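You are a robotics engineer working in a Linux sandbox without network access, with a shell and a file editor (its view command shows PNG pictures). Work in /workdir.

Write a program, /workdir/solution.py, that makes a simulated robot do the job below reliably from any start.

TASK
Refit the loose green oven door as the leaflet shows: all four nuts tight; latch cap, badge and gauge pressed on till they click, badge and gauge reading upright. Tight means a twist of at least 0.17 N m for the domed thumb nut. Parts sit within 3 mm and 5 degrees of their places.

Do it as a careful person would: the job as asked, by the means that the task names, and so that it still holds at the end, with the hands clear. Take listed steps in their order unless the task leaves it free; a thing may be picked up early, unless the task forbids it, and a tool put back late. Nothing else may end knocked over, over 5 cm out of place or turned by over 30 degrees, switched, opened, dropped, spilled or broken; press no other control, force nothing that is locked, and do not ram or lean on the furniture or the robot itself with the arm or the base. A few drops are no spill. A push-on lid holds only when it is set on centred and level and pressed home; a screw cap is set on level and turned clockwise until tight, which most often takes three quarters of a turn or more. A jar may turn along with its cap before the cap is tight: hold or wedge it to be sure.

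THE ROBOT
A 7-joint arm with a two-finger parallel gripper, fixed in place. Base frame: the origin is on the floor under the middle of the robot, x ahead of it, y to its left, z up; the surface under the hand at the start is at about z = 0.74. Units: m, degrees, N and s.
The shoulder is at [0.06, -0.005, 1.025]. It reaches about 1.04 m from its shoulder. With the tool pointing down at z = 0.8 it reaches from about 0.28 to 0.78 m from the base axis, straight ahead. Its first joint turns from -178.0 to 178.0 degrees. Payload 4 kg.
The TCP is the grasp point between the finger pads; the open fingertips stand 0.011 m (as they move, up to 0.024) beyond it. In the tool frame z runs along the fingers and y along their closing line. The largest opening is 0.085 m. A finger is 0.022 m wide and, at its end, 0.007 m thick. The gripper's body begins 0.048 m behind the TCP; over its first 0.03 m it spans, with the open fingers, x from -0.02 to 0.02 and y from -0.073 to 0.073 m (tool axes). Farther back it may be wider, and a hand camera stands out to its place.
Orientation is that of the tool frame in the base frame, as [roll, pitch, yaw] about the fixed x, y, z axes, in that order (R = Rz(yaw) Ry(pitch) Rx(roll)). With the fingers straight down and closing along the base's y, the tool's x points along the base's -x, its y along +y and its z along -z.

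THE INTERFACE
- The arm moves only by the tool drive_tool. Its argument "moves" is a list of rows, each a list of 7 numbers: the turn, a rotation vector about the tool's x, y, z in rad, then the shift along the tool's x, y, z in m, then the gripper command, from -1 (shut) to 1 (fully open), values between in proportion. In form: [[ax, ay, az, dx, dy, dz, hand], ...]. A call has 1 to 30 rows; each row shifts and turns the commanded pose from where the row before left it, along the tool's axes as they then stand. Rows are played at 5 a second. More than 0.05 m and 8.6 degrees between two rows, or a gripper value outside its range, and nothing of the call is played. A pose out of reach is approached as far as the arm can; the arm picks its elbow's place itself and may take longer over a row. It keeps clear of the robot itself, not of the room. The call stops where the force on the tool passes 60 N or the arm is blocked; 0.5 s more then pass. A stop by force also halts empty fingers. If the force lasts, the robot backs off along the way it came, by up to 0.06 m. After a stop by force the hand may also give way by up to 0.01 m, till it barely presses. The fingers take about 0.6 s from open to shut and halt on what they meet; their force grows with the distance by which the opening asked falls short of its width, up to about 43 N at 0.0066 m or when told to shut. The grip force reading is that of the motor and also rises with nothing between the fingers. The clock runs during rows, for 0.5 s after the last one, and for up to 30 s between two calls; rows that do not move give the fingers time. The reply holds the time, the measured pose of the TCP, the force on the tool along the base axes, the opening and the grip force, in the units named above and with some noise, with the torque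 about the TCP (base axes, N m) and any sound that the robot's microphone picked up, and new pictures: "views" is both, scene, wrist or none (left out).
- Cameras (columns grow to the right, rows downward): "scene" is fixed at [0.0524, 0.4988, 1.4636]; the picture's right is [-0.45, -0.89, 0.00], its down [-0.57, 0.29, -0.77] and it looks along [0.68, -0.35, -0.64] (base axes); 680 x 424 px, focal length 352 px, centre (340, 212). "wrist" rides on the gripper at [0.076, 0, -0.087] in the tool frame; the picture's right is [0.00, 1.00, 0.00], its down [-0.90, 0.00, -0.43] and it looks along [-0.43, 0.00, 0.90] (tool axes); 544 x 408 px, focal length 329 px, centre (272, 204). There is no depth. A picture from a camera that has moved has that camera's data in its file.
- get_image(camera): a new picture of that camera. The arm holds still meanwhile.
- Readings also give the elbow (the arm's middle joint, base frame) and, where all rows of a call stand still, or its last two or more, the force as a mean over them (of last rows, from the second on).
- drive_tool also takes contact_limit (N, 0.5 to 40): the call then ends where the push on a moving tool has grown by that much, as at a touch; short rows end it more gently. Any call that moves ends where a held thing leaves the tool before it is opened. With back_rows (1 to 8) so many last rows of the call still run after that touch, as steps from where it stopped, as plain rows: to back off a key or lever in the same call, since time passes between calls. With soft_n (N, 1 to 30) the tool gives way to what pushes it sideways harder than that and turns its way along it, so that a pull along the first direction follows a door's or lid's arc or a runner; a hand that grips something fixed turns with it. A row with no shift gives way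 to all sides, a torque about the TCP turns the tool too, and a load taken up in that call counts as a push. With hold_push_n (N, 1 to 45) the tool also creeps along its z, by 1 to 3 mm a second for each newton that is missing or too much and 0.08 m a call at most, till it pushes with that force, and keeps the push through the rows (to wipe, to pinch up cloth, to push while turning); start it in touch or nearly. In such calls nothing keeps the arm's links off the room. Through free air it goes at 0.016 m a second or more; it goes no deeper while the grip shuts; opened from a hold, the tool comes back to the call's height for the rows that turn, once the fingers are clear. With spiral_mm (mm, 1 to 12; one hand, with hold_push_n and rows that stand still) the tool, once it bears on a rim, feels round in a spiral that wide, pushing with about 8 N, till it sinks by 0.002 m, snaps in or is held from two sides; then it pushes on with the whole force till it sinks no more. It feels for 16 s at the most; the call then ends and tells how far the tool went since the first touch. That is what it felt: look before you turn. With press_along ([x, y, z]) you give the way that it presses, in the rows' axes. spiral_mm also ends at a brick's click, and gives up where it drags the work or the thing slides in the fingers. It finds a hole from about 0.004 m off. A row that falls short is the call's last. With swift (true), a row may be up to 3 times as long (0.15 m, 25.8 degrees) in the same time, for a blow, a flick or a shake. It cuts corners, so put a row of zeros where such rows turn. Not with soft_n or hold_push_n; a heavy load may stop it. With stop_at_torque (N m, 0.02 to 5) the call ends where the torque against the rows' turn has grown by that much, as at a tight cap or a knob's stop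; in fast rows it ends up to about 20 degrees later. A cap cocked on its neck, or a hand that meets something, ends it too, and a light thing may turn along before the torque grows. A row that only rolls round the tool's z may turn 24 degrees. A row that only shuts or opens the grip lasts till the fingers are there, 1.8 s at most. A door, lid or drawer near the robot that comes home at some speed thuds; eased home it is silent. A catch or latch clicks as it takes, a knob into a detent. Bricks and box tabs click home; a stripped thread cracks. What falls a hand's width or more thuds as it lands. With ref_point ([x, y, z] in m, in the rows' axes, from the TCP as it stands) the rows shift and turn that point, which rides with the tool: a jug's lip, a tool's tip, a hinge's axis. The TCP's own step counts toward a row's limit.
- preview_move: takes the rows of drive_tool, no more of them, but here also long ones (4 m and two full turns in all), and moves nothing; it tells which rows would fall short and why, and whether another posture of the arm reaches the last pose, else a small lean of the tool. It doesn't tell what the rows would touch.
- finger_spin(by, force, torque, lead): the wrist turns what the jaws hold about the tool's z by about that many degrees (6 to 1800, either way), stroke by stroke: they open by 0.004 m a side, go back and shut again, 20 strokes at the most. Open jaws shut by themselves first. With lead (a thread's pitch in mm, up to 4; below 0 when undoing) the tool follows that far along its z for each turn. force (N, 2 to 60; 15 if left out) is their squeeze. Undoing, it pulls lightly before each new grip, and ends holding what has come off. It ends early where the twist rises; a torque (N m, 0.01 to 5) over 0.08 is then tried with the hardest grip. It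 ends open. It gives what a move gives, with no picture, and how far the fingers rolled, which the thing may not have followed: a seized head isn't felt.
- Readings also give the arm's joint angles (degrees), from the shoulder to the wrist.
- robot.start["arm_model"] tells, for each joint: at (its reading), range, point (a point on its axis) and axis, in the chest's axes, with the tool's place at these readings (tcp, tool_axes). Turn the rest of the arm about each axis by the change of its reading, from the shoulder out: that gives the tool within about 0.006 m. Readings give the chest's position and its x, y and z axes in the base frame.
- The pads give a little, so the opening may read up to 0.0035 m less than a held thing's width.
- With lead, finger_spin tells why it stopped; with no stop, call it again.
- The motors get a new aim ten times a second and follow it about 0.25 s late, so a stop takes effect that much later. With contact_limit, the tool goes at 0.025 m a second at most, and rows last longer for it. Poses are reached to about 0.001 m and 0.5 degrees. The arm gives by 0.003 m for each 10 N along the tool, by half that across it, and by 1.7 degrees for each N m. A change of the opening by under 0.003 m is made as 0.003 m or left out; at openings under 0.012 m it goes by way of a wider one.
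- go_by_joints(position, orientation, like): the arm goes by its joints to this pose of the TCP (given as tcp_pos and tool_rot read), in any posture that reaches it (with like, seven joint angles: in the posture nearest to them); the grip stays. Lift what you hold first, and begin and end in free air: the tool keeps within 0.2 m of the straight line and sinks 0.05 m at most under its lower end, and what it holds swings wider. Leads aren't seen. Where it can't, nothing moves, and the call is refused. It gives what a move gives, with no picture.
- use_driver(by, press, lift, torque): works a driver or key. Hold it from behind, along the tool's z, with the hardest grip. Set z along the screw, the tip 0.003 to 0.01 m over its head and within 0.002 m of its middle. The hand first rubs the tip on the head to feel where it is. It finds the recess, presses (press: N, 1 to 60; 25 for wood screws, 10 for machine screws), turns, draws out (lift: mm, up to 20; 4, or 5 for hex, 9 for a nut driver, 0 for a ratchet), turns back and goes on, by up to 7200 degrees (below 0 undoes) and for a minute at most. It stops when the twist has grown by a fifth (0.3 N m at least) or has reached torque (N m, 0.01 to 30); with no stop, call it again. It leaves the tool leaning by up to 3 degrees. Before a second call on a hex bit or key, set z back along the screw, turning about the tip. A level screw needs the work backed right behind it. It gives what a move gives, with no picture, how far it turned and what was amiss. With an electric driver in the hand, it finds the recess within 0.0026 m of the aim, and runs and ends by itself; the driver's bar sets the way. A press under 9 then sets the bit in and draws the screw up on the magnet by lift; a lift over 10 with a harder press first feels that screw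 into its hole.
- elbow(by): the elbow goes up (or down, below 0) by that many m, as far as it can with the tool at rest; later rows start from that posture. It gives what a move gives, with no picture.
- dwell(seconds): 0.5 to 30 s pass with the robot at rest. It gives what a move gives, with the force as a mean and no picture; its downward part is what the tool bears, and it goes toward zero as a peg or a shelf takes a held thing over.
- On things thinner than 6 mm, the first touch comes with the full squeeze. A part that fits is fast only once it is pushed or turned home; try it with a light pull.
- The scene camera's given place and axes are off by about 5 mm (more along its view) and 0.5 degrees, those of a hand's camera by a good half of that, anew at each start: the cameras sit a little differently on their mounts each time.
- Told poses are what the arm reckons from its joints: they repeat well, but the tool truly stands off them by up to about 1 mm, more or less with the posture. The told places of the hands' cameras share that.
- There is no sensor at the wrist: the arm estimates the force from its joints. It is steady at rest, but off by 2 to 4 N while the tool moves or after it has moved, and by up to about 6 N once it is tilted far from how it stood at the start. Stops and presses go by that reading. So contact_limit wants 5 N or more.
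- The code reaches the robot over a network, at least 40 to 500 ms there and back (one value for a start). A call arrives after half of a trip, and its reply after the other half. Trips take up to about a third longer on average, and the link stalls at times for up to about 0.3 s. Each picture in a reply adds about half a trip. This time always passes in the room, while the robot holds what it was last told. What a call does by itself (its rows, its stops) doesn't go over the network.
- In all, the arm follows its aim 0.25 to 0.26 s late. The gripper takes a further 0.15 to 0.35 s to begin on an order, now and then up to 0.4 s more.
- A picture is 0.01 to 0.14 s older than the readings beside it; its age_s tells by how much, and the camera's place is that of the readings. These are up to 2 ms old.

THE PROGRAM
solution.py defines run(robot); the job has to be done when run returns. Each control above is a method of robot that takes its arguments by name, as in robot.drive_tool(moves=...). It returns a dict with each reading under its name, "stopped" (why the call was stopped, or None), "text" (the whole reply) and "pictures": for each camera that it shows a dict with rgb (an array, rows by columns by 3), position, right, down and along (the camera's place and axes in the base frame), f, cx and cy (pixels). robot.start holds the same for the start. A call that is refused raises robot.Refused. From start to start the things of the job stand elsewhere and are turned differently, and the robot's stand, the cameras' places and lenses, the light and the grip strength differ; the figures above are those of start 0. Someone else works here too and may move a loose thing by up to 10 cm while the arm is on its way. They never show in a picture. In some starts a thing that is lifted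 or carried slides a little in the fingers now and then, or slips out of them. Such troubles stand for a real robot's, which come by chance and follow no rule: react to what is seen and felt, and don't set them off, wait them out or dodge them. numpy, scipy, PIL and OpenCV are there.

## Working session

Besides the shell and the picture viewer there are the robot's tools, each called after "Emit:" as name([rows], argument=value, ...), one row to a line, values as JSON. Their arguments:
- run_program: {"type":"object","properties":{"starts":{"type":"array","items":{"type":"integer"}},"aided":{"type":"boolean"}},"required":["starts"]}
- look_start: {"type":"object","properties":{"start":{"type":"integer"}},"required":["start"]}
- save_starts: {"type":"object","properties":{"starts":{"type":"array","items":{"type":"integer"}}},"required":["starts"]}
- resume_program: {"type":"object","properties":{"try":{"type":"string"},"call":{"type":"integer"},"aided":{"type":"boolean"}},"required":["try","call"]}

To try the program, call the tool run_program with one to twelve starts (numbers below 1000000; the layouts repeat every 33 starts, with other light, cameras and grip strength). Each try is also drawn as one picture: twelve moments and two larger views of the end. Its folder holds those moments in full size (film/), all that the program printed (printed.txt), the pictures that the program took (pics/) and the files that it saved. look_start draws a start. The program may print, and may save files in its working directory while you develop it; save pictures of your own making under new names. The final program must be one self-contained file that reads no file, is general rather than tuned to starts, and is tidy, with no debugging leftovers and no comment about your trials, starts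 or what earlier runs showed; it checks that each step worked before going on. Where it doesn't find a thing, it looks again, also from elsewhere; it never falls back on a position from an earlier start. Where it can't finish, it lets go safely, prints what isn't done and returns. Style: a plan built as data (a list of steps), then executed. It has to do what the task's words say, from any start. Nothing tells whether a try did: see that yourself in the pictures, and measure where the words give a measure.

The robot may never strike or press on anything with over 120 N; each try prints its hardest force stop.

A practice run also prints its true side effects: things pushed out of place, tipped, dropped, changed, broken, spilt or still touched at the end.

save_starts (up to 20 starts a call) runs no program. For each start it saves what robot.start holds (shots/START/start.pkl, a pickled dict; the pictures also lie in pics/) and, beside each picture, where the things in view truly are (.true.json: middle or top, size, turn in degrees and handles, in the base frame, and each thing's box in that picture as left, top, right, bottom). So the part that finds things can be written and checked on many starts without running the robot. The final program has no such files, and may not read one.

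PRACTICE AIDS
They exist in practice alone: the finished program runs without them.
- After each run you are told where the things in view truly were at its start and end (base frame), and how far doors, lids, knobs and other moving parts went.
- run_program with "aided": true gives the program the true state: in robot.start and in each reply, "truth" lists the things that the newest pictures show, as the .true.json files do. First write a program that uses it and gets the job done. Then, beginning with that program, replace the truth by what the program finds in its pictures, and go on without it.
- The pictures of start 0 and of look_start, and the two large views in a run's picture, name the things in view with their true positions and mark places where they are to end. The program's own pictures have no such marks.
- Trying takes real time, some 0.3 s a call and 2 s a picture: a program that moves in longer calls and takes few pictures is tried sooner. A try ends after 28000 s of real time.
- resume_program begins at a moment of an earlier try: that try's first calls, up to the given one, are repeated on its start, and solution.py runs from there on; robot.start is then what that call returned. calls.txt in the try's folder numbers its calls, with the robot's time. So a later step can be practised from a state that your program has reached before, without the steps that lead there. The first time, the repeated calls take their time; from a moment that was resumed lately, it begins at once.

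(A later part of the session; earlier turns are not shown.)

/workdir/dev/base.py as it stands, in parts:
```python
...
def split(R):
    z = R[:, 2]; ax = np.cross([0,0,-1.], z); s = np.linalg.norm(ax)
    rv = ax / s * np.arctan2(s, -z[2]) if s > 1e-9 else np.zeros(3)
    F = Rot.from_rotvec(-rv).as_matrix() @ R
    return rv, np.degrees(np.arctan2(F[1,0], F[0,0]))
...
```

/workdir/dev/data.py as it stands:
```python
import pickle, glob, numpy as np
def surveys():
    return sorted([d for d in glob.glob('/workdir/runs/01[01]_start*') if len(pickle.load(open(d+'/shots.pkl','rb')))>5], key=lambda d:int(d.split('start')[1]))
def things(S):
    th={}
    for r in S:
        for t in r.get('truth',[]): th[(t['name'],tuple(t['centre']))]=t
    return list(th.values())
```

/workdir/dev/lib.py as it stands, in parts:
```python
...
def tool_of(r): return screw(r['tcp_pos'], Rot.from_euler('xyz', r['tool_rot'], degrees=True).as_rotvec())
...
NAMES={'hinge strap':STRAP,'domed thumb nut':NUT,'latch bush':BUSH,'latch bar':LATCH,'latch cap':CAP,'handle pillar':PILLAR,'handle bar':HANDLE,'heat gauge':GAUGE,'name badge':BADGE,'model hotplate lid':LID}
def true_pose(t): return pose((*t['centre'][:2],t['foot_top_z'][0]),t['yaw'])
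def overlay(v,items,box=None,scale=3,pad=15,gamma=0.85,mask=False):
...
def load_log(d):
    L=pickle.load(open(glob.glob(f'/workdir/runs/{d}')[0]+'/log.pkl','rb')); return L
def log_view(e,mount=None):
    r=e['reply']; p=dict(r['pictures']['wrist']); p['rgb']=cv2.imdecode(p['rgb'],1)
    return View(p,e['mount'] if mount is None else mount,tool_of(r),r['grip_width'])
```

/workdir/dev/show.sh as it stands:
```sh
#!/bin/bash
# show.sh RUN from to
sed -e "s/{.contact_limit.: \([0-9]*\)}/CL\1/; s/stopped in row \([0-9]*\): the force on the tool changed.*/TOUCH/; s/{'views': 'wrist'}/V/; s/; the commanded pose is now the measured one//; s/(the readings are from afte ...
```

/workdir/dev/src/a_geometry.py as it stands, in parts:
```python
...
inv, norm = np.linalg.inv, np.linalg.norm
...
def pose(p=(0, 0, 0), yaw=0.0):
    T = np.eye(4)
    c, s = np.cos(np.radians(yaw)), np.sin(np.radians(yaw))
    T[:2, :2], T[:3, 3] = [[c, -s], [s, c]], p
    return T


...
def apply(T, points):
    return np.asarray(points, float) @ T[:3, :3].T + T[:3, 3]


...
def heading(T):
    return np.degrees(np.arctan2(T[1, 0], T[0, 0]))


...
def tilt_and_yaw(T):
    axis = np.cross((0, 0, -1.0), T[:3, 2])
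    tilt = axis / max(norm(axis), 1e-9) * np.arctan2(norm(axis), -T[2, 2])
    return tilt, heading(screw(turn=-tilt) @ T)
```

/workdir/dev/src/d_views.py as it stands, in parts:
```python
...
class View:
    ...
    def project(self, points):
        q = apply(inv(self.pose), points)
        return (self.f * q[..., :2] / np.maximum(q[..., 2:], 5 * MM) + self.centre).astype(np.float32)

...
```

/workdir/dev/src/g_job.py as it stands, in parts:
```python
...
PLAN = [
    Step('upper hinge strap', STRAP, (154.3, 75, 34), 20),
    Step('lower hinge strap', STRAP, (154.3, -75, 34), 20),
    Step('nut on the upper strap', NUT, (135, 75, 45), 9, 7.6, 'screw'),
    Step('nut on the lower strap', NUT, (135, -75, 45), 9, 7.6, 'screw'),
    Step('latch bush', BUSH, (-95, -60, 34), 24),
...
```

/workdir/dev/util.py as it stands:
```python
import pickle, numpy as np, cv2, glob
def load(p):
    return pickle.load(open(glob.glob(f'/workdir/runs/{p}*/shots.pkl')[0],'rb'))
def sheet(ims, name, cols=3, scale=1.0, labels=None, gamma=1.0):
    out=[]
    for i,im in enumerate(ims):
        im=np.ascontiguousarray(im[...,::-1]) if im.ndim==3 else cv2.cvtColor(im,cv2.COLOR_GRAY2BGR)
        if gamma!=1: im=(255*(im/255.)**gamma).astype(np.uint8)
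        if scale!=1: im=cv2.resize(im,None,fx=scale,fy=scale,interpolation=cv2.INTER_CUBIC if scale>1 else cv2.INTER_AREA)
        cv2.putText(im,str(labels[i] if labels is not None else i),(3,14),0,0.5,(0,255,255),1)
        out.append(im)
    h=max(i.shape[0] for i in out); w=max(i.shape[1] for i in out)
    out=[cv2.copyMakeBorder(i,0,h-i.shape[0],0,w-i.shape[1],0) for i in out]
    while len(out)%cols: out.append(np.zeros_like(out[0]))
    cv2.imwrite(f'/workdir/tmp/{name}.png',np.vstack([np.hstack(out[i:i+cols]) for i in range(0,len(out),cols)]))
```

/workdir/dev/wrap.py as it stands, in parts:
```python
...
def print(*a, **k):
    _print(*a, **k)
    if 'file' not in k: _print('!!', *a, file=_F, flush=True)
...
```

```bash
cd /workdir; dev/show.sh 013_start104 51 55; echo ....; dev/show.sh 013_start104 119 136;  echo ....; dev/show.sh 013_start129 146 160
```

```text
  #51 148s inspect 2V uvz 135.4 74.3 157.1 F 0 0 0 w 85.3 J 46 51 29 59 -23 75 -107  
     fit inspect 0.28 -2.6 3.3 0.0 -0.0 0.0 0.2
== 3 nut on the lower strap real 495
  #52 153s grasp 19V uvz 387.3 191.9 128.2 F -1 1 1 w 85.3 J 19 70 6 21 -5 69 -2  
     rec 0.33 0.33 0.33 0.33 0.33 0.33
  #53 154s grasp 5V uvz 388.1 194.0 103.5 F -4 -1 30 w 85.6 J 21 70 8 26 -2 63 -4  
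  #54 156s grasp 2V uvz 392.5 191.2 96.3 F -1 -1 -3 w 85.3 J 22 71 9 25 -2 64 -5 stopped in row 2: the force on the tool passed its limit at 61 N  {stops so far: 1 the ha
!! nut on the lower strap: the arm was stopped on its way: stopped in row 2: the force on the tool passed its limit at 61 N 
  #55 156s let_go 1 uvz 389.5 195.9 102.3 F 0 1 0 w 85.3 J 21 70 8 27 -3 62 -4  {stops so far: 1 the hardest at 61 N}
....
  #119 301s grasp 4 uvz -388.7 84.5 73.7 F -1 1 0 w 37.5 J 80 67 -3 36 8 69 -38  {stops so far: 1 the hardest at 61 N}
  #120 303s grasp 8CL10 uvz -389.2 84.1 33.7 F -1 1 1 w 37.5 J 80 69 -2 39 8 64 -39  {stops so far: 1 the hardest at 61 N}
  #121 305s grasp 1V uvz -389.2 84.2 34.1 F -1 1 1 w 20.1 J 80 69 -2 39 8 64 -39  {stops so far: 1 the hardest at 61 N}
  #122 307s put_down 16 uvz -381.5 82.4 127.8 F -1 1 0 w 0.0 J 79 63 -3 35 8 74 -37 stopped in row 5: the held thing left the tool {stops so far: 1 the hardest at 61 N st
!! outer pillar: the arm was stopped on its way: stopped in row 5: the held thing left the tool
  #123 308s let_go 1 uvz -381.6 82.5 128.0 F -1 1 0 w 12.7 J 79 63 -3 35 8 74 -37  {stops so far: 1 the hardest at 61 N}
  #124 309s let_go 3 uvz -381.5 82.1 167.9 F 0 1 1 w 12.7 J 79 62 -3 29 8 80 -36  {stops so far: 1 the hardest at 61 N}
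  #125 312s grasp 6V uvz -380.7 82.4 133.5 F -1 0 0 w 85.3 J 79 63 -2 34 8 75 -37  {stops so far: 1 the hardest at 61 N}
     rec 0.14
  #126 315s search_near 10V uvz -366.1 82.0 231.9 F 0 1 1 w 85.3 J 83 56 4 32 9 82 -64  {stops so far: 1 the hardest at 61 N}
  #127 318s search_near 13V uvz -388.5 94.4 231.5 F 0 1 1 w 85.3 J 75 59 -10 27 9 81 -2  {stops so far: 1 the hardest at 61 N}
  #128 321s search_near 13V uvz -386.8 68.9 231.3 F 0 2 1 w 85.3 J 68 58 -24 30 9 82 59  {stops so far: 1 the hardest at 61 N}
  #129 325s grasp 13V uvz -425.3 46.0 133.0 F -1 1 1 w 85.3 J 81 60 -6 40 8 70 -10  {stops so far: 1 the hardest at 61 N}
     rec 0.50
  #130 327s grasp 5V uvz -425.0 45.7 73.4 F 0 1 0 w 85.3 J 81 63 -6 45 8 62 -11  {stops so far: 1 the hardest at 61 N}
     rec 0.10
  #131 330s search_near 14V uvz -390.0 52.6 231.8 F 0 1 1 w 85.3 J 86 56 7 32 7 84 -63  {stops so far: 1 the hardest at 61 N}
  #132 334s search_near 13V uvz -407.7 57.2 231.9 F -1 2 0 w 85.3 J 78 54 -9 38 8 75 -3  {stops so far: 1 the hardest at 61 N}
  #133 337s search_near 13V uvz -409.0 38.9 231.0 F 0 1 0 w 85.3 J 70 58 -24 31 8 84 59  {stops so far: 1 the hardest at 61 N}
  #134 341s grasp 14V uvz -389.1 108.5 134.0 F -1 0 0 w 85.3 J 76 68 -8 23 8 79 -4  {stops so far: 1 the hardest at 61 N}
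     rec 0.52
  #135 343s grasp 5V uvz -389.8 110.6 73.2 F 0 0 2 w 85.3 J 75 70 -8 29 8 71 -4  {stops so far: 1 the hardest at 61 N}
     rec 0.55
  #136 345s grasp 4 uvz -390.0 110.5 73.7 F 0 0 2 w 37.5 J 75 70 -8 29 8 71 -4  {stops so far: 1 the hardest at 61 N}
....
  #146 393s search_near 13V uvz -237.7 74.0 231.4 F 0 0 2 w 85.2 J 8 24 -13 92 -9 58 69  
  #147 397s grasp 10V uvz -226.8 107.6 127.0 F 0 1 0 w 85.2 J 27 43 3 77 3 68 27  
     rec 0.53 0.51
  #148 400s grasp 5V uvz -227.0 107.5 67.7 F 0 1 0 w 85.2 J 27 48 3 80 3 61 27  
     rec 0.56 0.51
  #149 402s grasp 4 uvz -227.1 108.6 67.6 F 0 0 0 w 74.4 J 27 48 3 80 3 61 27  
  #150 404s grasp 8CL10 uvz -228.2 108.3 47.0 F 0 1 2 w 74.4 J 27 50 3 81 3 58 26 TOUCH
  #151 405s grasp 2 uvz -227.1 108.3 96.5 F 0 0 0 w 74.4 J 27 45 3 79 3 64 26  
  #152 410s search_near 19V uvz -216.5 83.6 231.7 F 1 0 0 w 85.2 J 49 25 27 93 1 58 -61  
  #153 413s search_near 13V uvz -229.5 85.1 232.3 F 0 -1 0 w 85.2 J 30 20 9 99 -4 48 4  
  #154 417s search_near 13V uvz -237.0 74.3 232.2 F 0 0 1 w 85.2 J 10 24 -10 92 -10 59 70  
  #155 421s grasp 10V uvz -226.7 108.8 127.7 F 0 0 1 w 85.2 J 29 43 7 77 0 69 29  
     rec 0.53 0.50
  #156 424s grasp 5V uvz -228.1 108.1 67.8 F 0 0 0 w 85.2 J 29 48 6 80 0 61 29  
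     rec 0.54 0.50
  #157 426s grasp 4 uvz -228.1 108.0 68.0 F 0 0 0 w 74.4 J 29 48 6 80 0 61 29  
  #158 428s grasp 8CL10 uvz -227.8 109.2 46.9 F -1 0 2 w 74.4 J 29 50 6 81 0 58 28 TOUCH
  #159 429s grasp 2 uvz -226.8 108.4 97.4 F 1 1 -1 w 74.4 J 28 45 6 79 1 64 28  
  #160 434s search_near 19V uvz -216.7 83.0 231.5 F 2 0 0 w 85.2 J 52 26 32 93 -2 58 -58  
```

```bash
cd /workdir/dev; cat > t_drop.py <<'E'
from lib import *
for s,i in ((104,122),(109,122),(109,235),(117,54),(117,181)):
    L=load_log(f'013_start{s}'); e=L[i]; D=inv(e['door']); kind=PLAN[e['step']].kind
    print(s,kind.name,'hand at',(apply(D,e['reply']['tcp_pos'])*1000).round(), 'from',(apply(D,L[i-1]['reply']['tcp_pos'])*1000).round(), 'tilt',np.degrees(norm(tilt_and_yaw(tool_of(e['reply']))[0])).round())
    for j in range(i+1,i+9):
        for t in L[j]['reply'].get('truth') or []:
            if NAMES.get(t['name']) is kind and norm(np.array(t['centre'][:2])-e['reply']['tcp_pos'][:2])<0.12:
                print('   ',j,L[j]['where'],(apply(D,t['centre'])*1000).round(),{k:v for k,v in t.items() if k in('yaw','foot_top_z','size','tilt','tipped')}); break
        else: continue
        break
print(t)
E
python t_drop.py
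```

```text
104 pillar hand at [-382.   82.  128.] from [-389.   84.   34.] tilt 10.0
    123 ['let_go'] [-356.   78.   10.] {'size': [0.02, 0.019, 0.026], 'yaw': -139.0, 'tilt': 90, 'foot_top_z': [0.74, 0.759]}
109 latch bar hand at [-348.   94.  120.] from [-355.  162.   26.] tilt 0.0
    123 ['let_go'] [-343.  113.   17.] {'size': [0.13, 0.016, 0.034], 'yaw': 27.0, 'tilt': 0, 'foot_top_z': [0.74, 0.774]}
109 nut hand at [317.   6. 119.] from [317.   6.  26.] tilt 0.0
    236 ['let_go'] [302.   3.   9.] {'size': [0.025, 0.024, 0.018], 'yaw': -83.0, 'tilt': 0, 'foot_top_z': [0.74, 0.758]}
117 nut hand at [356. -78.  96.] from [373. -91.  26.] tilt 0.0
    55 ['let_go'] [296. -59.   9.] {'size': [0.025, 0.024, 0.018], 'yaw': 120.0, 'tilt': 0, 'foot_top_z': [0.74, 0.758]}
117 nut hand at [ 262. -180.  121.] from [ 282. -190.   27.] tilt 0.0
    182 ['let_go'] [ 293. -212.    9.] {'size': [0.025, 0.024, 0.018], 'yaw': 146.0, 'tilt': 0, 'foot_top_z': [0.74, 0.758]}
{'name': 'domed thumb nut', 'centre': [0.521, -0.007, 0.749], 'size': [0.025, 0.024, 0.018], 'yaw': 146.0, 'tilt': 0, 'foot_top_z': [0.74, 0.758]}
```

```bash
cd /workdir; dev/show.sh 013_start112 30 62 130; echo ....; dev/show.sh 013_start111 60 80 150; cd dev; python - <<'E'
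from lib import *
L=load_log('013_start104')
ims=[]
for i in (52,53,54,58):
    ims.append(log_view(L[i]).rgb.clip(0,255).astype(np.uint8))
sheet(ims,cols=2) if 'cols' in sheet.__code__.co_varnames else sheet(ims)
E
cat util.py | head -30
```

```text
  #30 82s set_on 9CL6 uvz 138.1 74.8 60.0 F 0 -1 4 w 22.8 J 46 57 28 65 -26 64 -63  
  #31 83s let_go 1 uvz 137.3 74.9 58.1 F 0 0 2 w 35.7 J 46 57 28 65 -26 64 -63  
  #32 84s let_go 3 uvz 137.7 74.9 98.1 F 0 1 0 w 35.7 J 46 54 28 63 -24 68 -64  
  #33 86s inspect 2V uvz 138.0 74.8 138.3 F 0 1 1 w 84.7 J 46 52 29 60 -23 73 -65  
     fit inspect 0.45 -0.8 0.7 0.0 0.0 0.0 -0.2
== 1 lower hinge strap real 292
  #34 90s grasp 16V uvz 269.6 111.4 125.7 F -1 1 2 w 84.7 J 26 65 12 31 -11 85 18  
     rec 0.60
  #35 92s grasp 5V uvz 269.0 111.6 65.7 F -1 0 2 w 84.7 J 26 67 12 37 -11 77 18  
     rec 0.58
  #36 94s grasp 4 uvz 269.1 111.7 66.0 F -1 0 3 w 40.3 J 26 67 12 37 -11 77 18  
  #37 96s grasp 8CL10 uvz 268.8 110.7 25.7 F -1 -1 2 w 40.3 J 26 69 11 39 -11 72 18  
  #38 97s grasp 1V uvz 268.9 110.7 25.9 F -2 -2 3 w 23.2 J 26 69 11 39 -11 72 19  
  #39 101s set_on 17V uvz 153.1 -74.1 89.5 F -2 0 -2 w 23.2 J 48 40 31 98 -26 50 -50  
     fit check_grip 0.43 0.7 0.1 -0.0 -0.0 0.0 0.2
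     fit sight_door 0.24 -0.1 -0.0 0.0 -0.0 -0.0 -0.0
  #40 102s tour 3 uvz 153.3 -74.6 200.3 F 0 1 -2 w 23.2 J 51 31 36 90 -20 66 -55  
  #41 106s tour 13V uvz -0.6 -82.7 312.1 F 0 -1 -1 w 23.2 J 60 7 15 101 -2 54 0  
  #42 108s tour 10V uvz -295.8 162.3 251.5 F -1 0 0 w 23.2 J 67 55 3 32 -9 74 20  
  #43 110s tour 5V uvz -319.9 29.9 261.0 F -2 2 0 w 22.8 J 66 41 -7 59 -8 68 47  
  #44 112s tour 5V uvz -268.5 -109.4 251.9 F -1 3 -3 w 22.8 J 57 27 -17 86 -11 62 75  
  #45 114s tour 6V uvz -92.5 -38.7 153.7 F -2 0 -2 w 22.8 J 40 36 -13 88 -9 57 96  
  #46 117s tour 9V uvz -57.5 -114.5 163.7 F 1 3 -3 w 22.8 J 49 18 1 117 -16 33 45  
  #47 120s tour 9V uvz 66.1 12.8 153.5 F 0 0 -2 w 22.8 J 61 34 28 96 -16 41 -9  
  #48 122s tour 10V uvz 92.7 -99.4 153.2 F -1 0 -3 w 22.8 J 81 38 57 103 -20 54 -71  
  #49 124s tour 6V uvz 268.8 -110.0 252.0 F -2 0 -3 w 22.8 J 61 33 60 90 -14 63 -55  
  #50 126s tour 5V uvz 320.0 29.6 260.4 F 0 0 -1 w 22.8 J 43 44 46 62 -21 70 -31  
  #51 128s tour 5V uvz 298.6 168.8 251.7 F -1 1 -3 w 22.8 J 32 58 34 27 -24 81 -12  
  #52 132s set_on 13V uvz 153.1 -75.4 88.5 F -1 -1 -1 w 22.8 J 54 42 42 99 -35 52 -42  
     fit check_grip 0.46 -0.0 -0.0 0.0 0.0 0.0 0.1
     fit sight_door 0.23 -0.2 0.1 -0.0 0.0 -0.0 0.0
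  #53 133s tour 3 uvz 153.4 -75.6 201.2 F 0 0 -2 w 22.8 J 58 34 48 91 -27 68 -49  
  #54 136s tour 13V uvz -0.8 -83.5 312.0 F 0 0 -2 w 22.8 J 71 8 28 101 -5 55 3  
  #55 139s tour 10V uvz -296.7 161.4 251.6 F 0 0 -1 w 22.8 J 71 54 15 34 -17 74 17  
  #56 141s tour 5V uvz -320.2 29.3 262.2 F 0 0 0 w 22.8 J 74 38 7 62 -17 66 42  
  #57 143s tour 5V uvz -268.0 -110.9 252.6 F -2 2 -1 w 22.8 J 68 23 -1 91 -18 58 68  
  #58 145s tour 6V uvz -92.3 -40.9 152.8 F -1 -1 -3 w 22.8 J 48 33 1 93 -20 53 93  
  #59 147s tour 8V uvz -56.6 -115.1 163.8 F 1 1 -2 w 22.8 J 63 18 17 118 -23 34 47  
  #60 149s tour 8V uvz 66.4 13.2 153.8 F 2 0 -3 w 22.8 J 66 35 38 96 -26 42 3  
  #61 152s tour 9V uvz 92.4 -100.7 153.5 F -1 0 -2 w 22.8 J 86 39 64 106 -27 51 -51  
  #62 153s tour 6V uvz 269.1 -110.0 252.2 F 0 -1 -1 w 22.8 J 66 33 67 94 -20 59 -36  
....
  #60 186s grasp 10V uvz 241.0 -101.3 128.8 F 1 1 0 w 84.8 J -61 41 2 90 -28 69 -42  
     rec 0.22 0.24 0.24 0.19 0.30 0.19
  #61 188s grasp 5V uvz 239.0 -98.9 67.8 F 0 2 0 w 84.8 J -64 49 1 90 -31 66 -36  
     rec 0.27 0.27 0.27 0.27 0.27 0.27
  #62 190s grasp 4 uvz 242.0 -101.5 67.7 F 0 0 -1 w 42.4 J -64 50 1 90 -32 66 -36  
  #63 193s grasp 8CL10 uvz 242.2 -102.3 27.9 F -1 1 -4 w 42.4 J -65 54 0 90 -32 63 -33  
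  #64 195s grasp 1V uvz 242.2 -102.3 28.1 F -1 1 -4 w 24.8 J -65 54 0 90 -32 63 -33  
  #65 200s put_down 22 uvz 29.6 -9.0 73.5 F 2 0 2 w 24.8 J -17 57 -13 72 14 88 1  
  #66 203s put_down 5CL6 uvz 29.7 -10.1 62.0 F 1 -1 5 w 24.8 J -17 58 -13 72 15 87 1 TOUCH
  #67 204s let_go 1 uvz 29.7 -10.0 62.0 F 1 -1 5 w 37.6 J -17 58 -13 72 15 87 1  
  #68 206s let_go 3 uvz 30.6 -10.0 102.7 F 0 -2 2 w 37.6 J -17 54 -13 72 14 91 2  
  #69 208s grasp 10V uvz 30.0 -18.1 159.9 F 0 0 2 w 85.2 J -26 25 -14 106 7 50 -6  
     rec 0.26 0.16 0.26 0.26 0.27 0.15
  #70 211s grasp 5V uvz 28.5 -24.6 100.1 F -1 1 1 w 85.2 J -25 30 -12 111 9 40 -8  
     rec 0.29 0.29 0.28 0.29 0.25 0.25
  #71 212s grasp 4 uvz 28.7 -25.9 99.8 F 0 -3 0 w 42.8 J -25 30 -12 111 9 40 -8  
  #72 215s grasp 8CL10 uvz 28.5 -25.9 59.2 F -2 -2 2 w 42.8 J -24 35 -12 113 12 33 -10  
  #73 217s grasp 1V uvz 28.5 -25.7 59.6 F -1 -2 1 w 24.8 J -24 35 -12 113 12 33 -10  
  #74 220s set_on 8V uvz 135.1 -75.1 89.0 F -1 0 2 w 24.8 J -38 30 -8 112 7 37 -6  
     fit check_grip 0.21 -2.1 -0.0 0.0 0.0 -0.0 -0.0
     fit sight_door 0.40 0.1 0.3 -0.0 0.0 0.0 0.0
  #75 221s set_on 2 uvz 135.7 -72.7 84.3 F 1 0 -1 w 24.8 J -38 31 -8 112 7 37 -6  
  #76 223s set_on 6CL6 uvz 135.7 -73.2 80.9 F 2 -1 0 w 24.8 J -38 32 -8 112 7 36 -6 TOUCH
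  #77 225s set_on 4{P: 10} uvz 136.1 -71.2 78.3 F 0 0 8 w 24.1 J -38 32 -8 112 7 36 -6  
  #78 237s set_on 3{P: 10 spiral_mm: 4} uvz 132.0 -63.2 71.1 F 2 0 2 w 24.1 J -34 33 -6 112 7 34 -9 stopped in row 3: it sank and bears again or is he
  #79 265s screw_down finger_spin uvz 121.9 -95.1 82.4 F -1 -2 2 w 0.0 J -26 28 7 119 -4 32 -26 twist (quick) {fingers rolled: 2150 strokes: 2}
  #80 266s let_go 1 uvz 121.6 -95.1 82.4 F 0 -2 2 w 12.7 J -26 28 7 119 -4 32 -26  
import pickle, numpy as np, cv2, glob
def load(p):
    return pickle.load(open(glob.glob(f'/workdir/runs/{p}*/shots.pkl')[0],'rb'))
def sheet(ims, name, cols=3, scale=1.0, labels=None, gamma=1.0):
    out=[]
    for i,im in enumerate(ims):
        im=np.ascontiguousarray(im[...,::-1]) if im.ndim==3 else cv2.cvtColor(im,cv2.COLOR_GRAY2BGR)
        if gamma!=1: im=(255*(im/255.)**gamma).astype(np.uint8)
        if scale!=1: im=cv2.resize(im,None,fx=scale,fy=scale,interpolation=cv2.INTER_CUBIC if scale>1 else cv2.INTER_AREA)
        cv2.putText(im,str(labels[i] if labels is not None else i),(3,14),0,0.5,(0,255,255),1)
        out.append(im)
    h=max(i.shape[0] for i in out); w=max(i.shape[1] for i in out)
    out=[cv2.copyMakeBorder(i,0,h-i.shape[0],0,w-i.shape[1],0) for i in out]
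    while len(out)%cols: out.append(np.zeros_like(out[0]))
    cv2.imwrite(f'/workdir/tmp/{name}.png',np.vstack([np.hstack(out[i:i+cols]) for i in range(0,len(out),cols)]))Traceback (most recent call last):
  File "<stdin>", line 6, in <module>
TypeError: sheet() missing 1 required positional argument: 'name'
```

View /workdir/tmp/a.png

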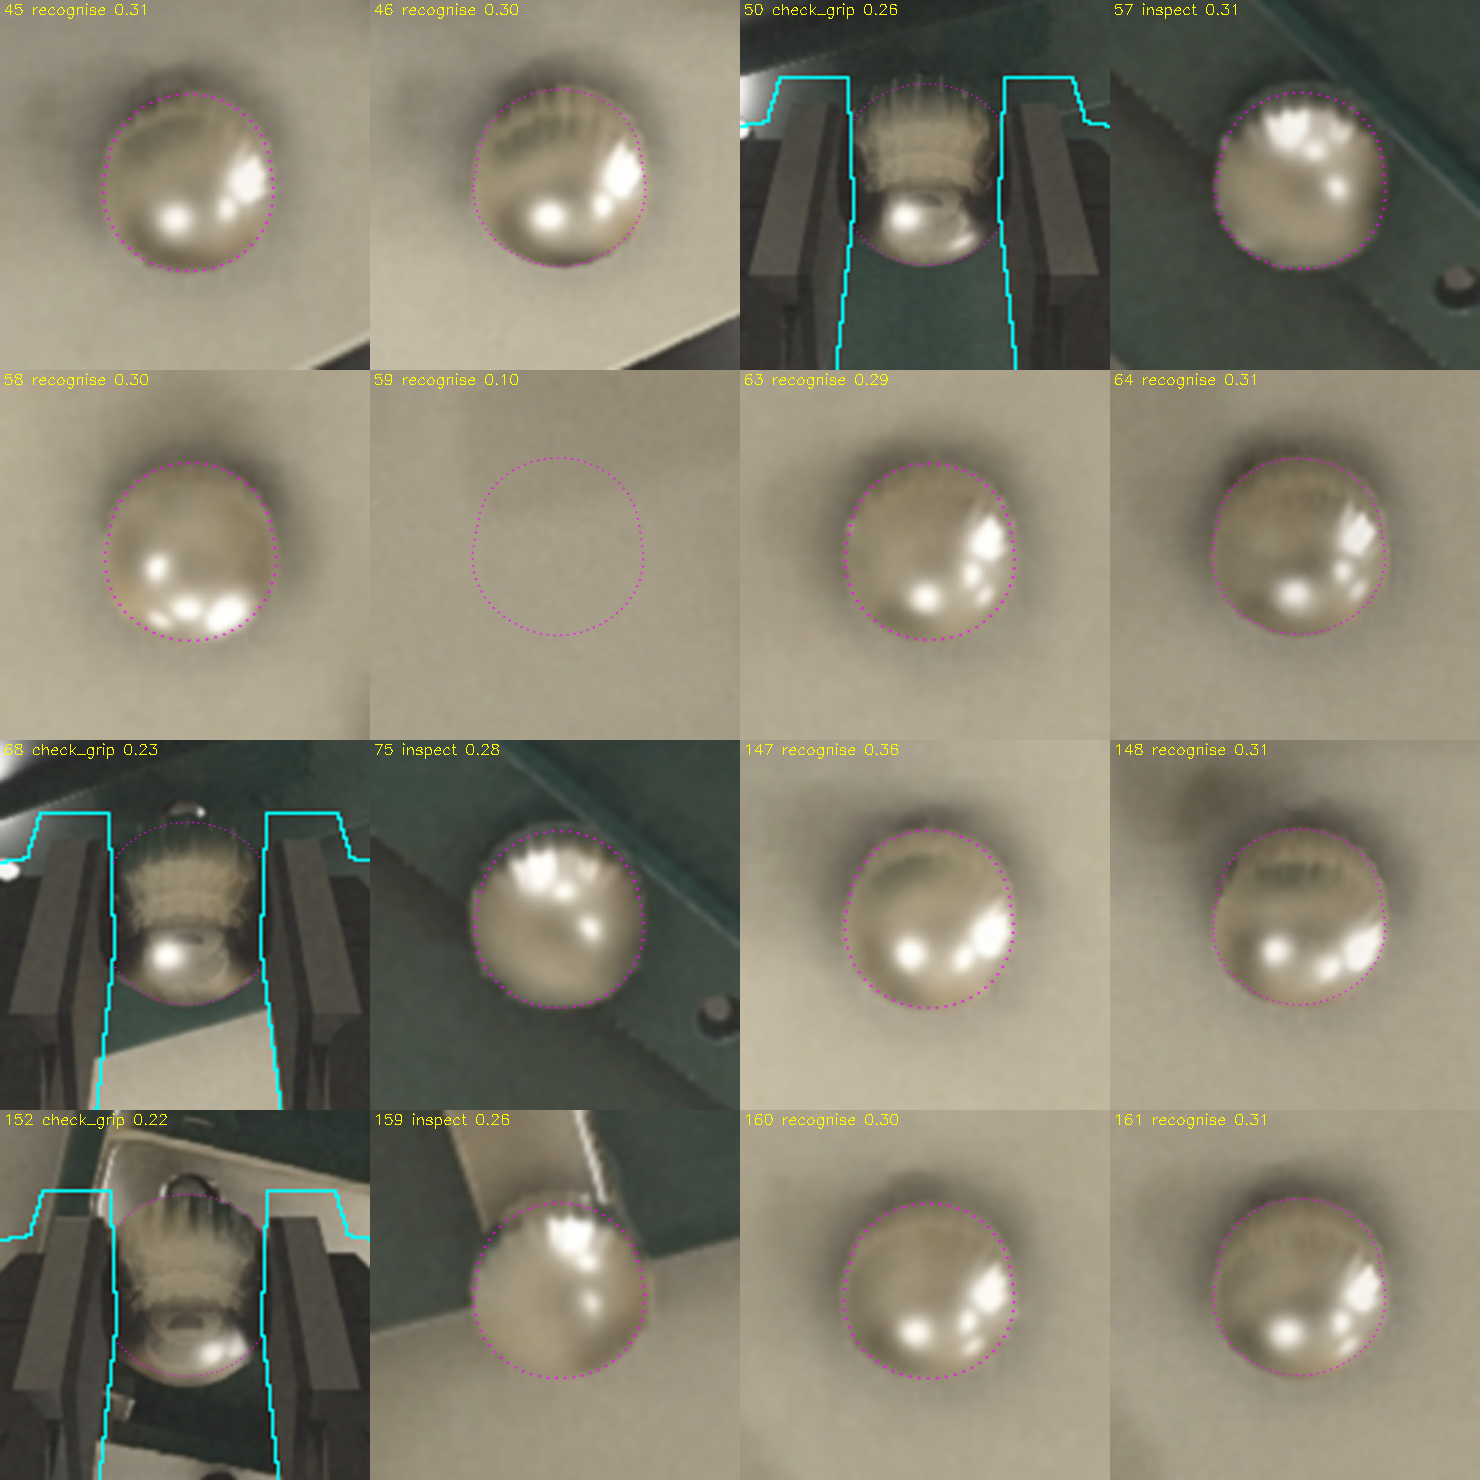

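```bash
cd /workdir/dev; python - <<'E'
from lib import *
L=load_log('013_start104')
ims=[log_view(L[i]).rgb.clip(0,255).astype(np.uint8) for i in (52,53)]
sheet(ims,'a',cols=2)
D=inv(L[53]['door'])
seen={}
for e in L:
    for t in e['reply'].get('truth') or []:
        if t['name'] not in NAMES: seen[t['name']+str(np.round(t['centre'],2))]=t
for t in seen.values(): print(t['name'],(apply(D,t['centre'])*1000).round(),np.round(np.array(t['size'])*1000),round(t['yaw']-heading(L[53]['door'])),t.get('foot_top_z'))
T=D@tool_of(L[53]['reply']); print(T.round(3)); print(apply(D,L[53]['reply']['elbow']), L[53]['reply']['ft_torque'], L[53]['reply']['force'])
E
cat > t_hand.py <<'E'
from lib import *
import collections
R=collections.defaultdict(list)
for d in sorted(glob.glob('/workdir/runs/'+sys.argv[1])):
    L=load_log(d.split('/')[-1])
    for i,e in enumerate(L):
        for who,T,U,m in e.get('fits',[]):
            if who!='check_grip': continue
            kind=PLAN[e['step']].kind; tool=tool_of(e['reply'])
            tr=[t for t in e['reply']['truth'] if NAMES.get(t['name']) is kind]
            if not tr: continue
            t=min(tr,key=lambda t:norm(np.array(t['centre'])-U[:3,3]))
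            if norm(np.array(t['centre'][:2])-U[:2,3])>0.01: continue
            x=apply(inv(tool),true_pose(t)[:3,3])*1000
            R[kind.name].append((*(apply(inv(tool),T[:3,3])*1000-x)[[0,2]],*(apply(inv(tool),U[:3,3])*1000-x)[:2],m,x[0],t['tilt']))
for k,v in R.items():
    v=np.array(v); print('%-12s n=%2d prior dx %.2f+-%.2f (max %.1f) dz %.2f+-%.2f | fit dx %.2f+-%.2f (max %.1f) dy %.2f+-%.2f | m %.2f..%.2f tilt max %d'%(k,len(v),v[:,0].mean(),v[:,0].std(),abs(v[:,0]).max(),v[:,1].mean(),v[:,1].std(),v[:,2].mean(),v[:,2].std(),abs(v[:,2]).max(),v[:,3].mean(),v[:,3].std(),v[:,4].min(),v[:,4].max(),v[:,6].max()))
print(np.array(R['nut'])[:,[0,2,4,5]].round(1).T)
E
python t_hand.py '013*'
```

```text
loose oven door [ 1. -0. 40.] [390. 270.  80.] 0 [0.74, 0.82]
leaflet [-70. 262. 133.] [420. 193. 265.] 0 [0.74, 1.005]
model wallpaper wall [536. 141. 103.] [250.   7. 196.] 0 [0.745, 0.941]
model tile panel [535.  96.  70.] [190.   6. 131.] 0 [0.745, 0.876]
model wallpaper wall [536. 163. 103.] [250.   7. 196.] -16 [0.745, 0.941]
model tile panel [526. 118.  71.] [190.   6. 131.] -13 [0.745, 0.877]
model tile panel [533. 114.  70.] [190.   6. 131.] -14 [0.745, 0.876]
slotted panel stand [529. 143.  12.] [180.  80.  24.] -16 [0.74, 0.764]
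model tile panel [533. 117.  70.] [190.   6. 131.] -16 [0.745, 0.876]
loose oven door [-0.  0. 40.] [390. 270.  80.] 0 [0.74, 0.82]
model wallpaper wall [537. 168. 103.] [250.   7. 196.] -16 [0.745, 0.941]
model unit carcass [508. -63.  36.] [58. 47. 73.] 3 [0.74, 0.813]
model tile panel [535. 129.  74.] [190.   6. 131.] -16 [0.749, 0.88]
model wallpaper wall [539. 175. 104.] [250.   7. 196.] -16 [0.746, 0.941]
model tile panel [534. 124.  70.] [190.   6. 131.] -16 [0.745, 0.876]
leaflet [-70. 299. 145.] [420. 193. 265.] 0 [0.74, 1.031]
leaflet [-70. 278. 133.] [420. 193. 265.] 0 [0.74, 1.005]
leaflet [-71. 282. 135.] [420. 193. 265.] 0 [0.74, 1.01]
[[ 0.45   0.862  0.234  0.388]
 [ 0.817 -0.503  0.283  0.194]
 [ 0.362  0.063 -0.93   0.104]
 [ 0.     0.     0.     1.   ]]
[ 0.17902442 -0.1727442   0.4271    ] [-2.23, 0.0, -0.15] [-3.5, -0.8, 30.4]
hinge strap  n=27 prior dx 0.37+-0.91 (max 3.4) dz -2.23+-7.15 | fit dx -0.06+-0.82 (max 2.5) dy -0.19+-0.42 | m 0.22..0.53 tilt max 22
nut          n=36 prior dx -0.70+-1.98 (max 7.7) dz -0.04+-0.37 | fit dx -1.32+-1.81 (max 6.8) dy -0.03+-0.41 | m 0.09..0.25 tilt max 2
latch bush   n=12 prior dx 0.20+-0.55 (max 1.1) dz 0.09+-0.33 | fit dx -0.04+-0.65 (max 1.2) dy -0.23+-0.47 | m 0.37..0.57 tilt max 1
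latch bar    n=12 prior dx 0.49+-0.80 (max 1.8) dz -0.23+-0.32 | fit dx 0.40+-0.86 (max 1.5) dy -0.08+-0.49 | m 0.36..0.55 tilt max 1
latch cap    n= 8 prior dx 0.61+-0.86 (max 2.0) dz 0.45+-1.05 | fit dx -0.00+-1.12 (max 1.7) dy -0.00+-0.46 | m 0.15..0.33 tilt max 1
pillar       n=15 prior dx 0.35+-0.52 (max 1.2) dz -0.05+-0.28 | fit dx 0.12+-0.49 (max 1.5) dy -0.09+-0.54 | m 0.23..0.57 tilt max 1
handle bar   n= 7 prior dx 0.32+-0.85 (max 1.9) dz -0.75+-1.03 | fit dx -0.54+-0.93 (max 2.1) dy -0.30+-0.38 | m 0.45..0.57 tilt max 1
gauge        n= 6 prior dx 0.06+-0.47 (max 0.8) dz -0.13+-0.29 | fit dx -0.23+-0.42 (max 0.8) dy -0.02+-0.28 | m 0.50..0.56 tilt max 1
badge        n= 6 prior dx -0.33+-0.72 (max 1.3) dz -0.44+-0.41 | fit dx 0.10+-0.36 (max 0.7) dy -0.15+-0.46 | m 0.65..0.71 tilt max 1
[[-0.2  0.3 -1.1 -1.5 -0.3 -0.  -0.9 -0.7 -0.6 -5.5 -1.3  7.7  1.  -3.9
  -1.5 -0.6 -0.1  0.2  0.1 -0.1 -1.2 -0.3 -5.6 -0.9 -1.7 -0.9  0.  -0.6
  -0.6 -1.3 -0.5 -0.7 -1.4 -0.5 -0.3  0.8]
 [-0.4  0.5 -2.7 -3.3 -1.8 -1.7 -0.9 -0.4 -2.  -2.8 -2.1  6.8  0.6 -6.
  -0.9 -0.1 -2.  -1.4 -2.7 -1.6 -0.5 -1.2 -2.4 -1.9 -0.9 -1.8 -1.  -1.8
  -1.6 -2.1 -1.1 -0.8 -2.7 -1.8 -1.1  0.1]
 [ 0.2  0.2  0.2  0.2  0.2  0.3  0.2  0.2  0.2  0.2  0.2  0.1  0.1  0.2
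   0.2  0.3  0.2  0.2  0.2  0.2  0.2  0.2  0.2  0.2  0.2  0.2  0.2  0.2
   0.2  0.2  0.2  0.2  0.2  0.2  0.2  0.2]
 [-0.4 -0.2  0.5  0.9  0.4  0.2  1.   1.2  0.9  5.1  0.9 -7.7 -1.1  4.1
   1.2  0.2  0.7 -1.2  0.7  0.2  1.4  0.8  5.   1.2  1.6  0.4  0.4  0.9
   0.2  1.4  0.1  0.   1.5  0.2  0.5 -0.6]]
```

View /workdir/tmp/a.png

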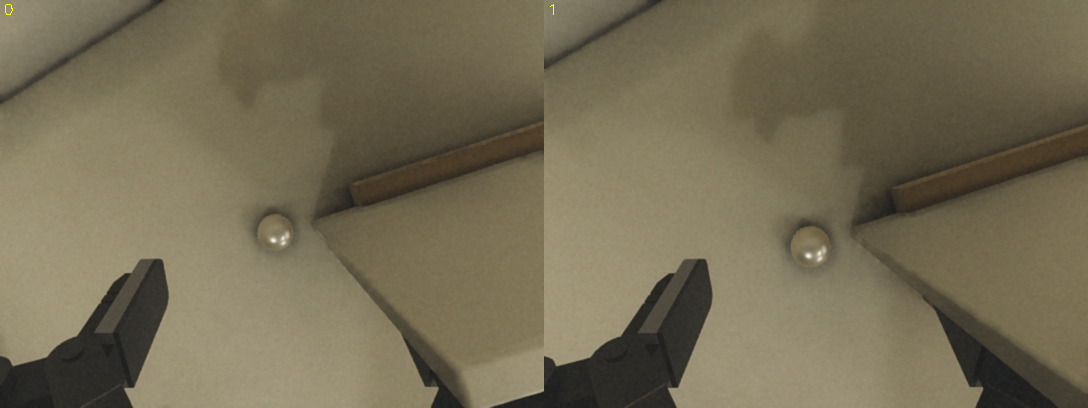

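```bash
cd /workdir/dev; cat lay.py | head -30; python - <<'E'
from lib import *
import collections, json
R=collections.defaultdict(list)
for d in sorted(glob.glob('/workdir/runs/013*')):
    L=load_log(d.split('/')[-1]); D=[e['door'] for e in L if e.get('door') is not None][0]
    seen={}
    for e in L[:15]:
        for t in e['reply'].get('truth') or []:
            if NAMES.get(t['name']) in (None,LID): seen[t['name']+str(np.round(t['centre'],2))]=t
    for t in seen.values():
        T=inv(D)@pose(t['centre'],t['yaw']); c=apply(T,np.array([[a,b,0] for a in(-.5,.5) for b in(-.5,.5)])*t['size'])*1000
        R[t['name']].append((c[:,0].min(),c[:,0].max(),c[:,1].min(),c[:,1].max(),t['foot_top_z'][1]*1000-740))
for k,v in R.items():
    v=np.array(v); print('%-26s n=%2d u0 %4d..%4d u1 %4d..%4d v0 %4d..%4d v1 %4d..%4d top %d'%(k,len(v),*np.c_[v.min(0),v.max(0)][:4].ravel(),v[:,4].max()))
E
cat > t_hand2.py <<'E'
from lib import *
for d in sorted(glob.glob('/workdir/runs/'+sys.argv[1])):
    L=load_log(d.split('/')[-1])
    for i,e in enumerate(L):
        for who,T,U,m in e.get('fits',[]):
            if who!='check_grip': continue
            kind=PLAN[e['step']].kind
            def rel(e):
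                tool=tool_of(e['reply']); tr=[t for t in e['reply']['truth'] if NAMES.get(t['name']) is kind]
                if not tr: return None
                t=min(tr,key=lambda t:norm(np.array(t['centre'])-tool[:3,3]))
                return np.r_[apply(inv(tool),t['centre'])*1000,t['tilt']]
            j=max(k for k in range(i) if L[k].get('where')==['grasp'] and L[k]['reply'].get('pictures'))
            a,b=rel(L[j]),rel(e)
            if a is None or b is None: continue
            est=apply(inv(tool_of(e['reply'])),apply(T,(0,0,kind.height/2000)))*1000
            if norm(a-b)>2.5 or abs(est[0]-a[0])>2.3: print(d[-8:],i,kind.name,'at grasp',a.round(1),'at hover',b.round(1),'believed',est.round(1),'m %.2f'%m,'w %.1f'%(e['reply']['grip_width']*1000))
E
python t_hand2.py '013*'
```

```text
import json,pickle,numpy as np,cv2
def truth(s):
    th={}
    for c in ['scene','wrist']:
        for t in json.load(open(f'/workdir/shots/{s}/pics/000_{c}.true.json'))['things']:
            th[(t['name'],tuple(t['centre']))]=t
    return list(th.values())
if __name__=='__main__':
  for s in range(40):
    d=pickle.load(open(f'/workdir/shots/{s}/start.pkl','rb'))
    T=truth(s)
    door=[t for t in T if t['name']=='loose oven door']
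    r=[(np.hypot(*t['centre'][:2]),t['name']) for t in T if 'model' not in t['name'] and t['name'] not in('leaflet','loose oven door')]
    print(s,len(r),d['tcp_pos'],[round(j) for j in d['joint angles']],door and (door[0]['centre'],door[0]['yaw']),'%.2f %s'%min(r),'%.2f %s'%max(r), [ (t['centre'],t['yaw']) for t in T if t['name']=='leaflet'])
loose oven door            n=12 u0 -195..-194 u1  194.. 196 v0 -136..-134 v1  134.. 135 top 80
leaflet                    n=12 u0 -279..-165 u1  140.. 254 v0  157.. 179 v1  350.. 372 top 264
model hotplate lid         n=24 u0  413.. 414 u1  445.. 446 v0 -112.. -40 v1  -80..  -8 top 11
model wallpaper wall       n=12 u0  409.. 410 u1  659.. 660 v0  135.. 141 v1  142.. 148 top 201
model tile panel           n=13 u0  439.. 440 u1  629.. 630 v0   91..  95 v1   97.. 101 top 137
model unit carcass         n= 1 u0  477.. 477 u1  537.. 537 v0  -87.. -87 v1  -38.. -38 top 73
model worktop              n= 1 u0  477.. 477 u1  537.. 537 v0 -176..-176 v1 -123..-123 top 8
slotted panel stand        n= 1 u0  444.. 444 u1  624.. 624 v0   76..  76 v1  157.. 157 top 24
start106 30 hinge strap at grasp [12.7  0.3 15.5  0. ] at hover [12.7 -0.4 16.6  3. ] believed [14.7 -0.1 15.3] m 0.27 w 22.7
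start108 30 hinge strap at grasp [26.6  0.4 14.6  0. ] at hover [26.2 -0.1 14.5  0. ] believed [29.7 -0.4 14.4] m 0.50 w 22.8
start109 19 hinge strap at grasp [-14.4   0.1  15.4   0. ] at hover [-15.5  -0.4  16.8   3. ] believed [-15.3  -0.   15.2] m 0.40 w 22.7
start109 86 nut at grasp [ 5.  -0.5 16.7  1. ] at hover [ 5.1  0.3 16.7  1. ] believed [-0.3 -0.  16.7] m 0.20 w 24.0
start109 192 handle bar at grasp [-2.4  0.1 20.3  0. ] at hover [-1.8  0.2 22.6  1. ] believed [-1.8 -0.1 20.8] m 0.51 w 20.0
start109 243 nut at grasp [-7.6  0.1 16.8  1. ] at hover [-7.7  0.  16.9  1. ] believed [-0.  -0.2 16.8] m 0.09 w 23.5
start111 39 hinge strap at grasp [29.5  0.2 15.   0. ] at hover [30.2  1.  26.7 22. ] believed [29.9 -0.  14.7] m 0.22 w 22.7
start111 74 nut at grasp [ 4.4  0.  16.6  0. ] at hover [ 4.2  0.1 16.   1. ] believed [ 0.2  0.1 16.6] m 0.21 w 24.8
start117 40 hinge strap at grasp [30.7 -0.4 14.6  0. ] at hover [30.3 -0.  15.4  3. ] believed [30.1 -0.  14.3] m 0.36 w 22.7
start117 75 nut at grasp [ 5.2 -0.1 16.7  1. ] at hover [ 5.1 -0.4 16.6  1. ] believed [-0.5 -0.1 16.7] m 0.22 w 24.3
```

```bash
cd /workdir/dev; cat > t_nutv.py <<'E'
from lib import *
ims=[];lab=[]
for s,i in ((109,86),(109,243),(111,74),(117,75)):
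    L=load_log(f'013_start{s}')
    js=[k for k in range(i) if L[k].get('fits') and L[k]['where']==['grasp']][-2:]+[i]
    for j in js:
        e=L[j]; v=log_view(e); f=[f for f in e['fits'] if f[0] in('recognise','check_grip')]; who,T,U,m=max(f,key=lambda f:f[3])
        t=min([t for t in e['reply']['truth'] if NAMES.get(t['name']) is NUT],key=lambda t:norm(np.array(t['centre'])-U[:3,3]))
        c=v.project(apply(U,[(0,0,0.009)]))[0]; r=v.f*0.027/norm(v.pose[:3,3]-U[:3,3])
        im=overlay(v,[(NUT.shape,U)],box=np.r_[c-r,c+r],scale=330/(2*r))
        ims.append(im); lab.append('%d #%d %.2f err %s'%(s,j,m,((U[:2,3]-t['centre'][:2])*1000).round(1)))
sheet(ims,'a',cols=3,labels=lab)
E
python t_nutv.py
```

```text
(no output)
```

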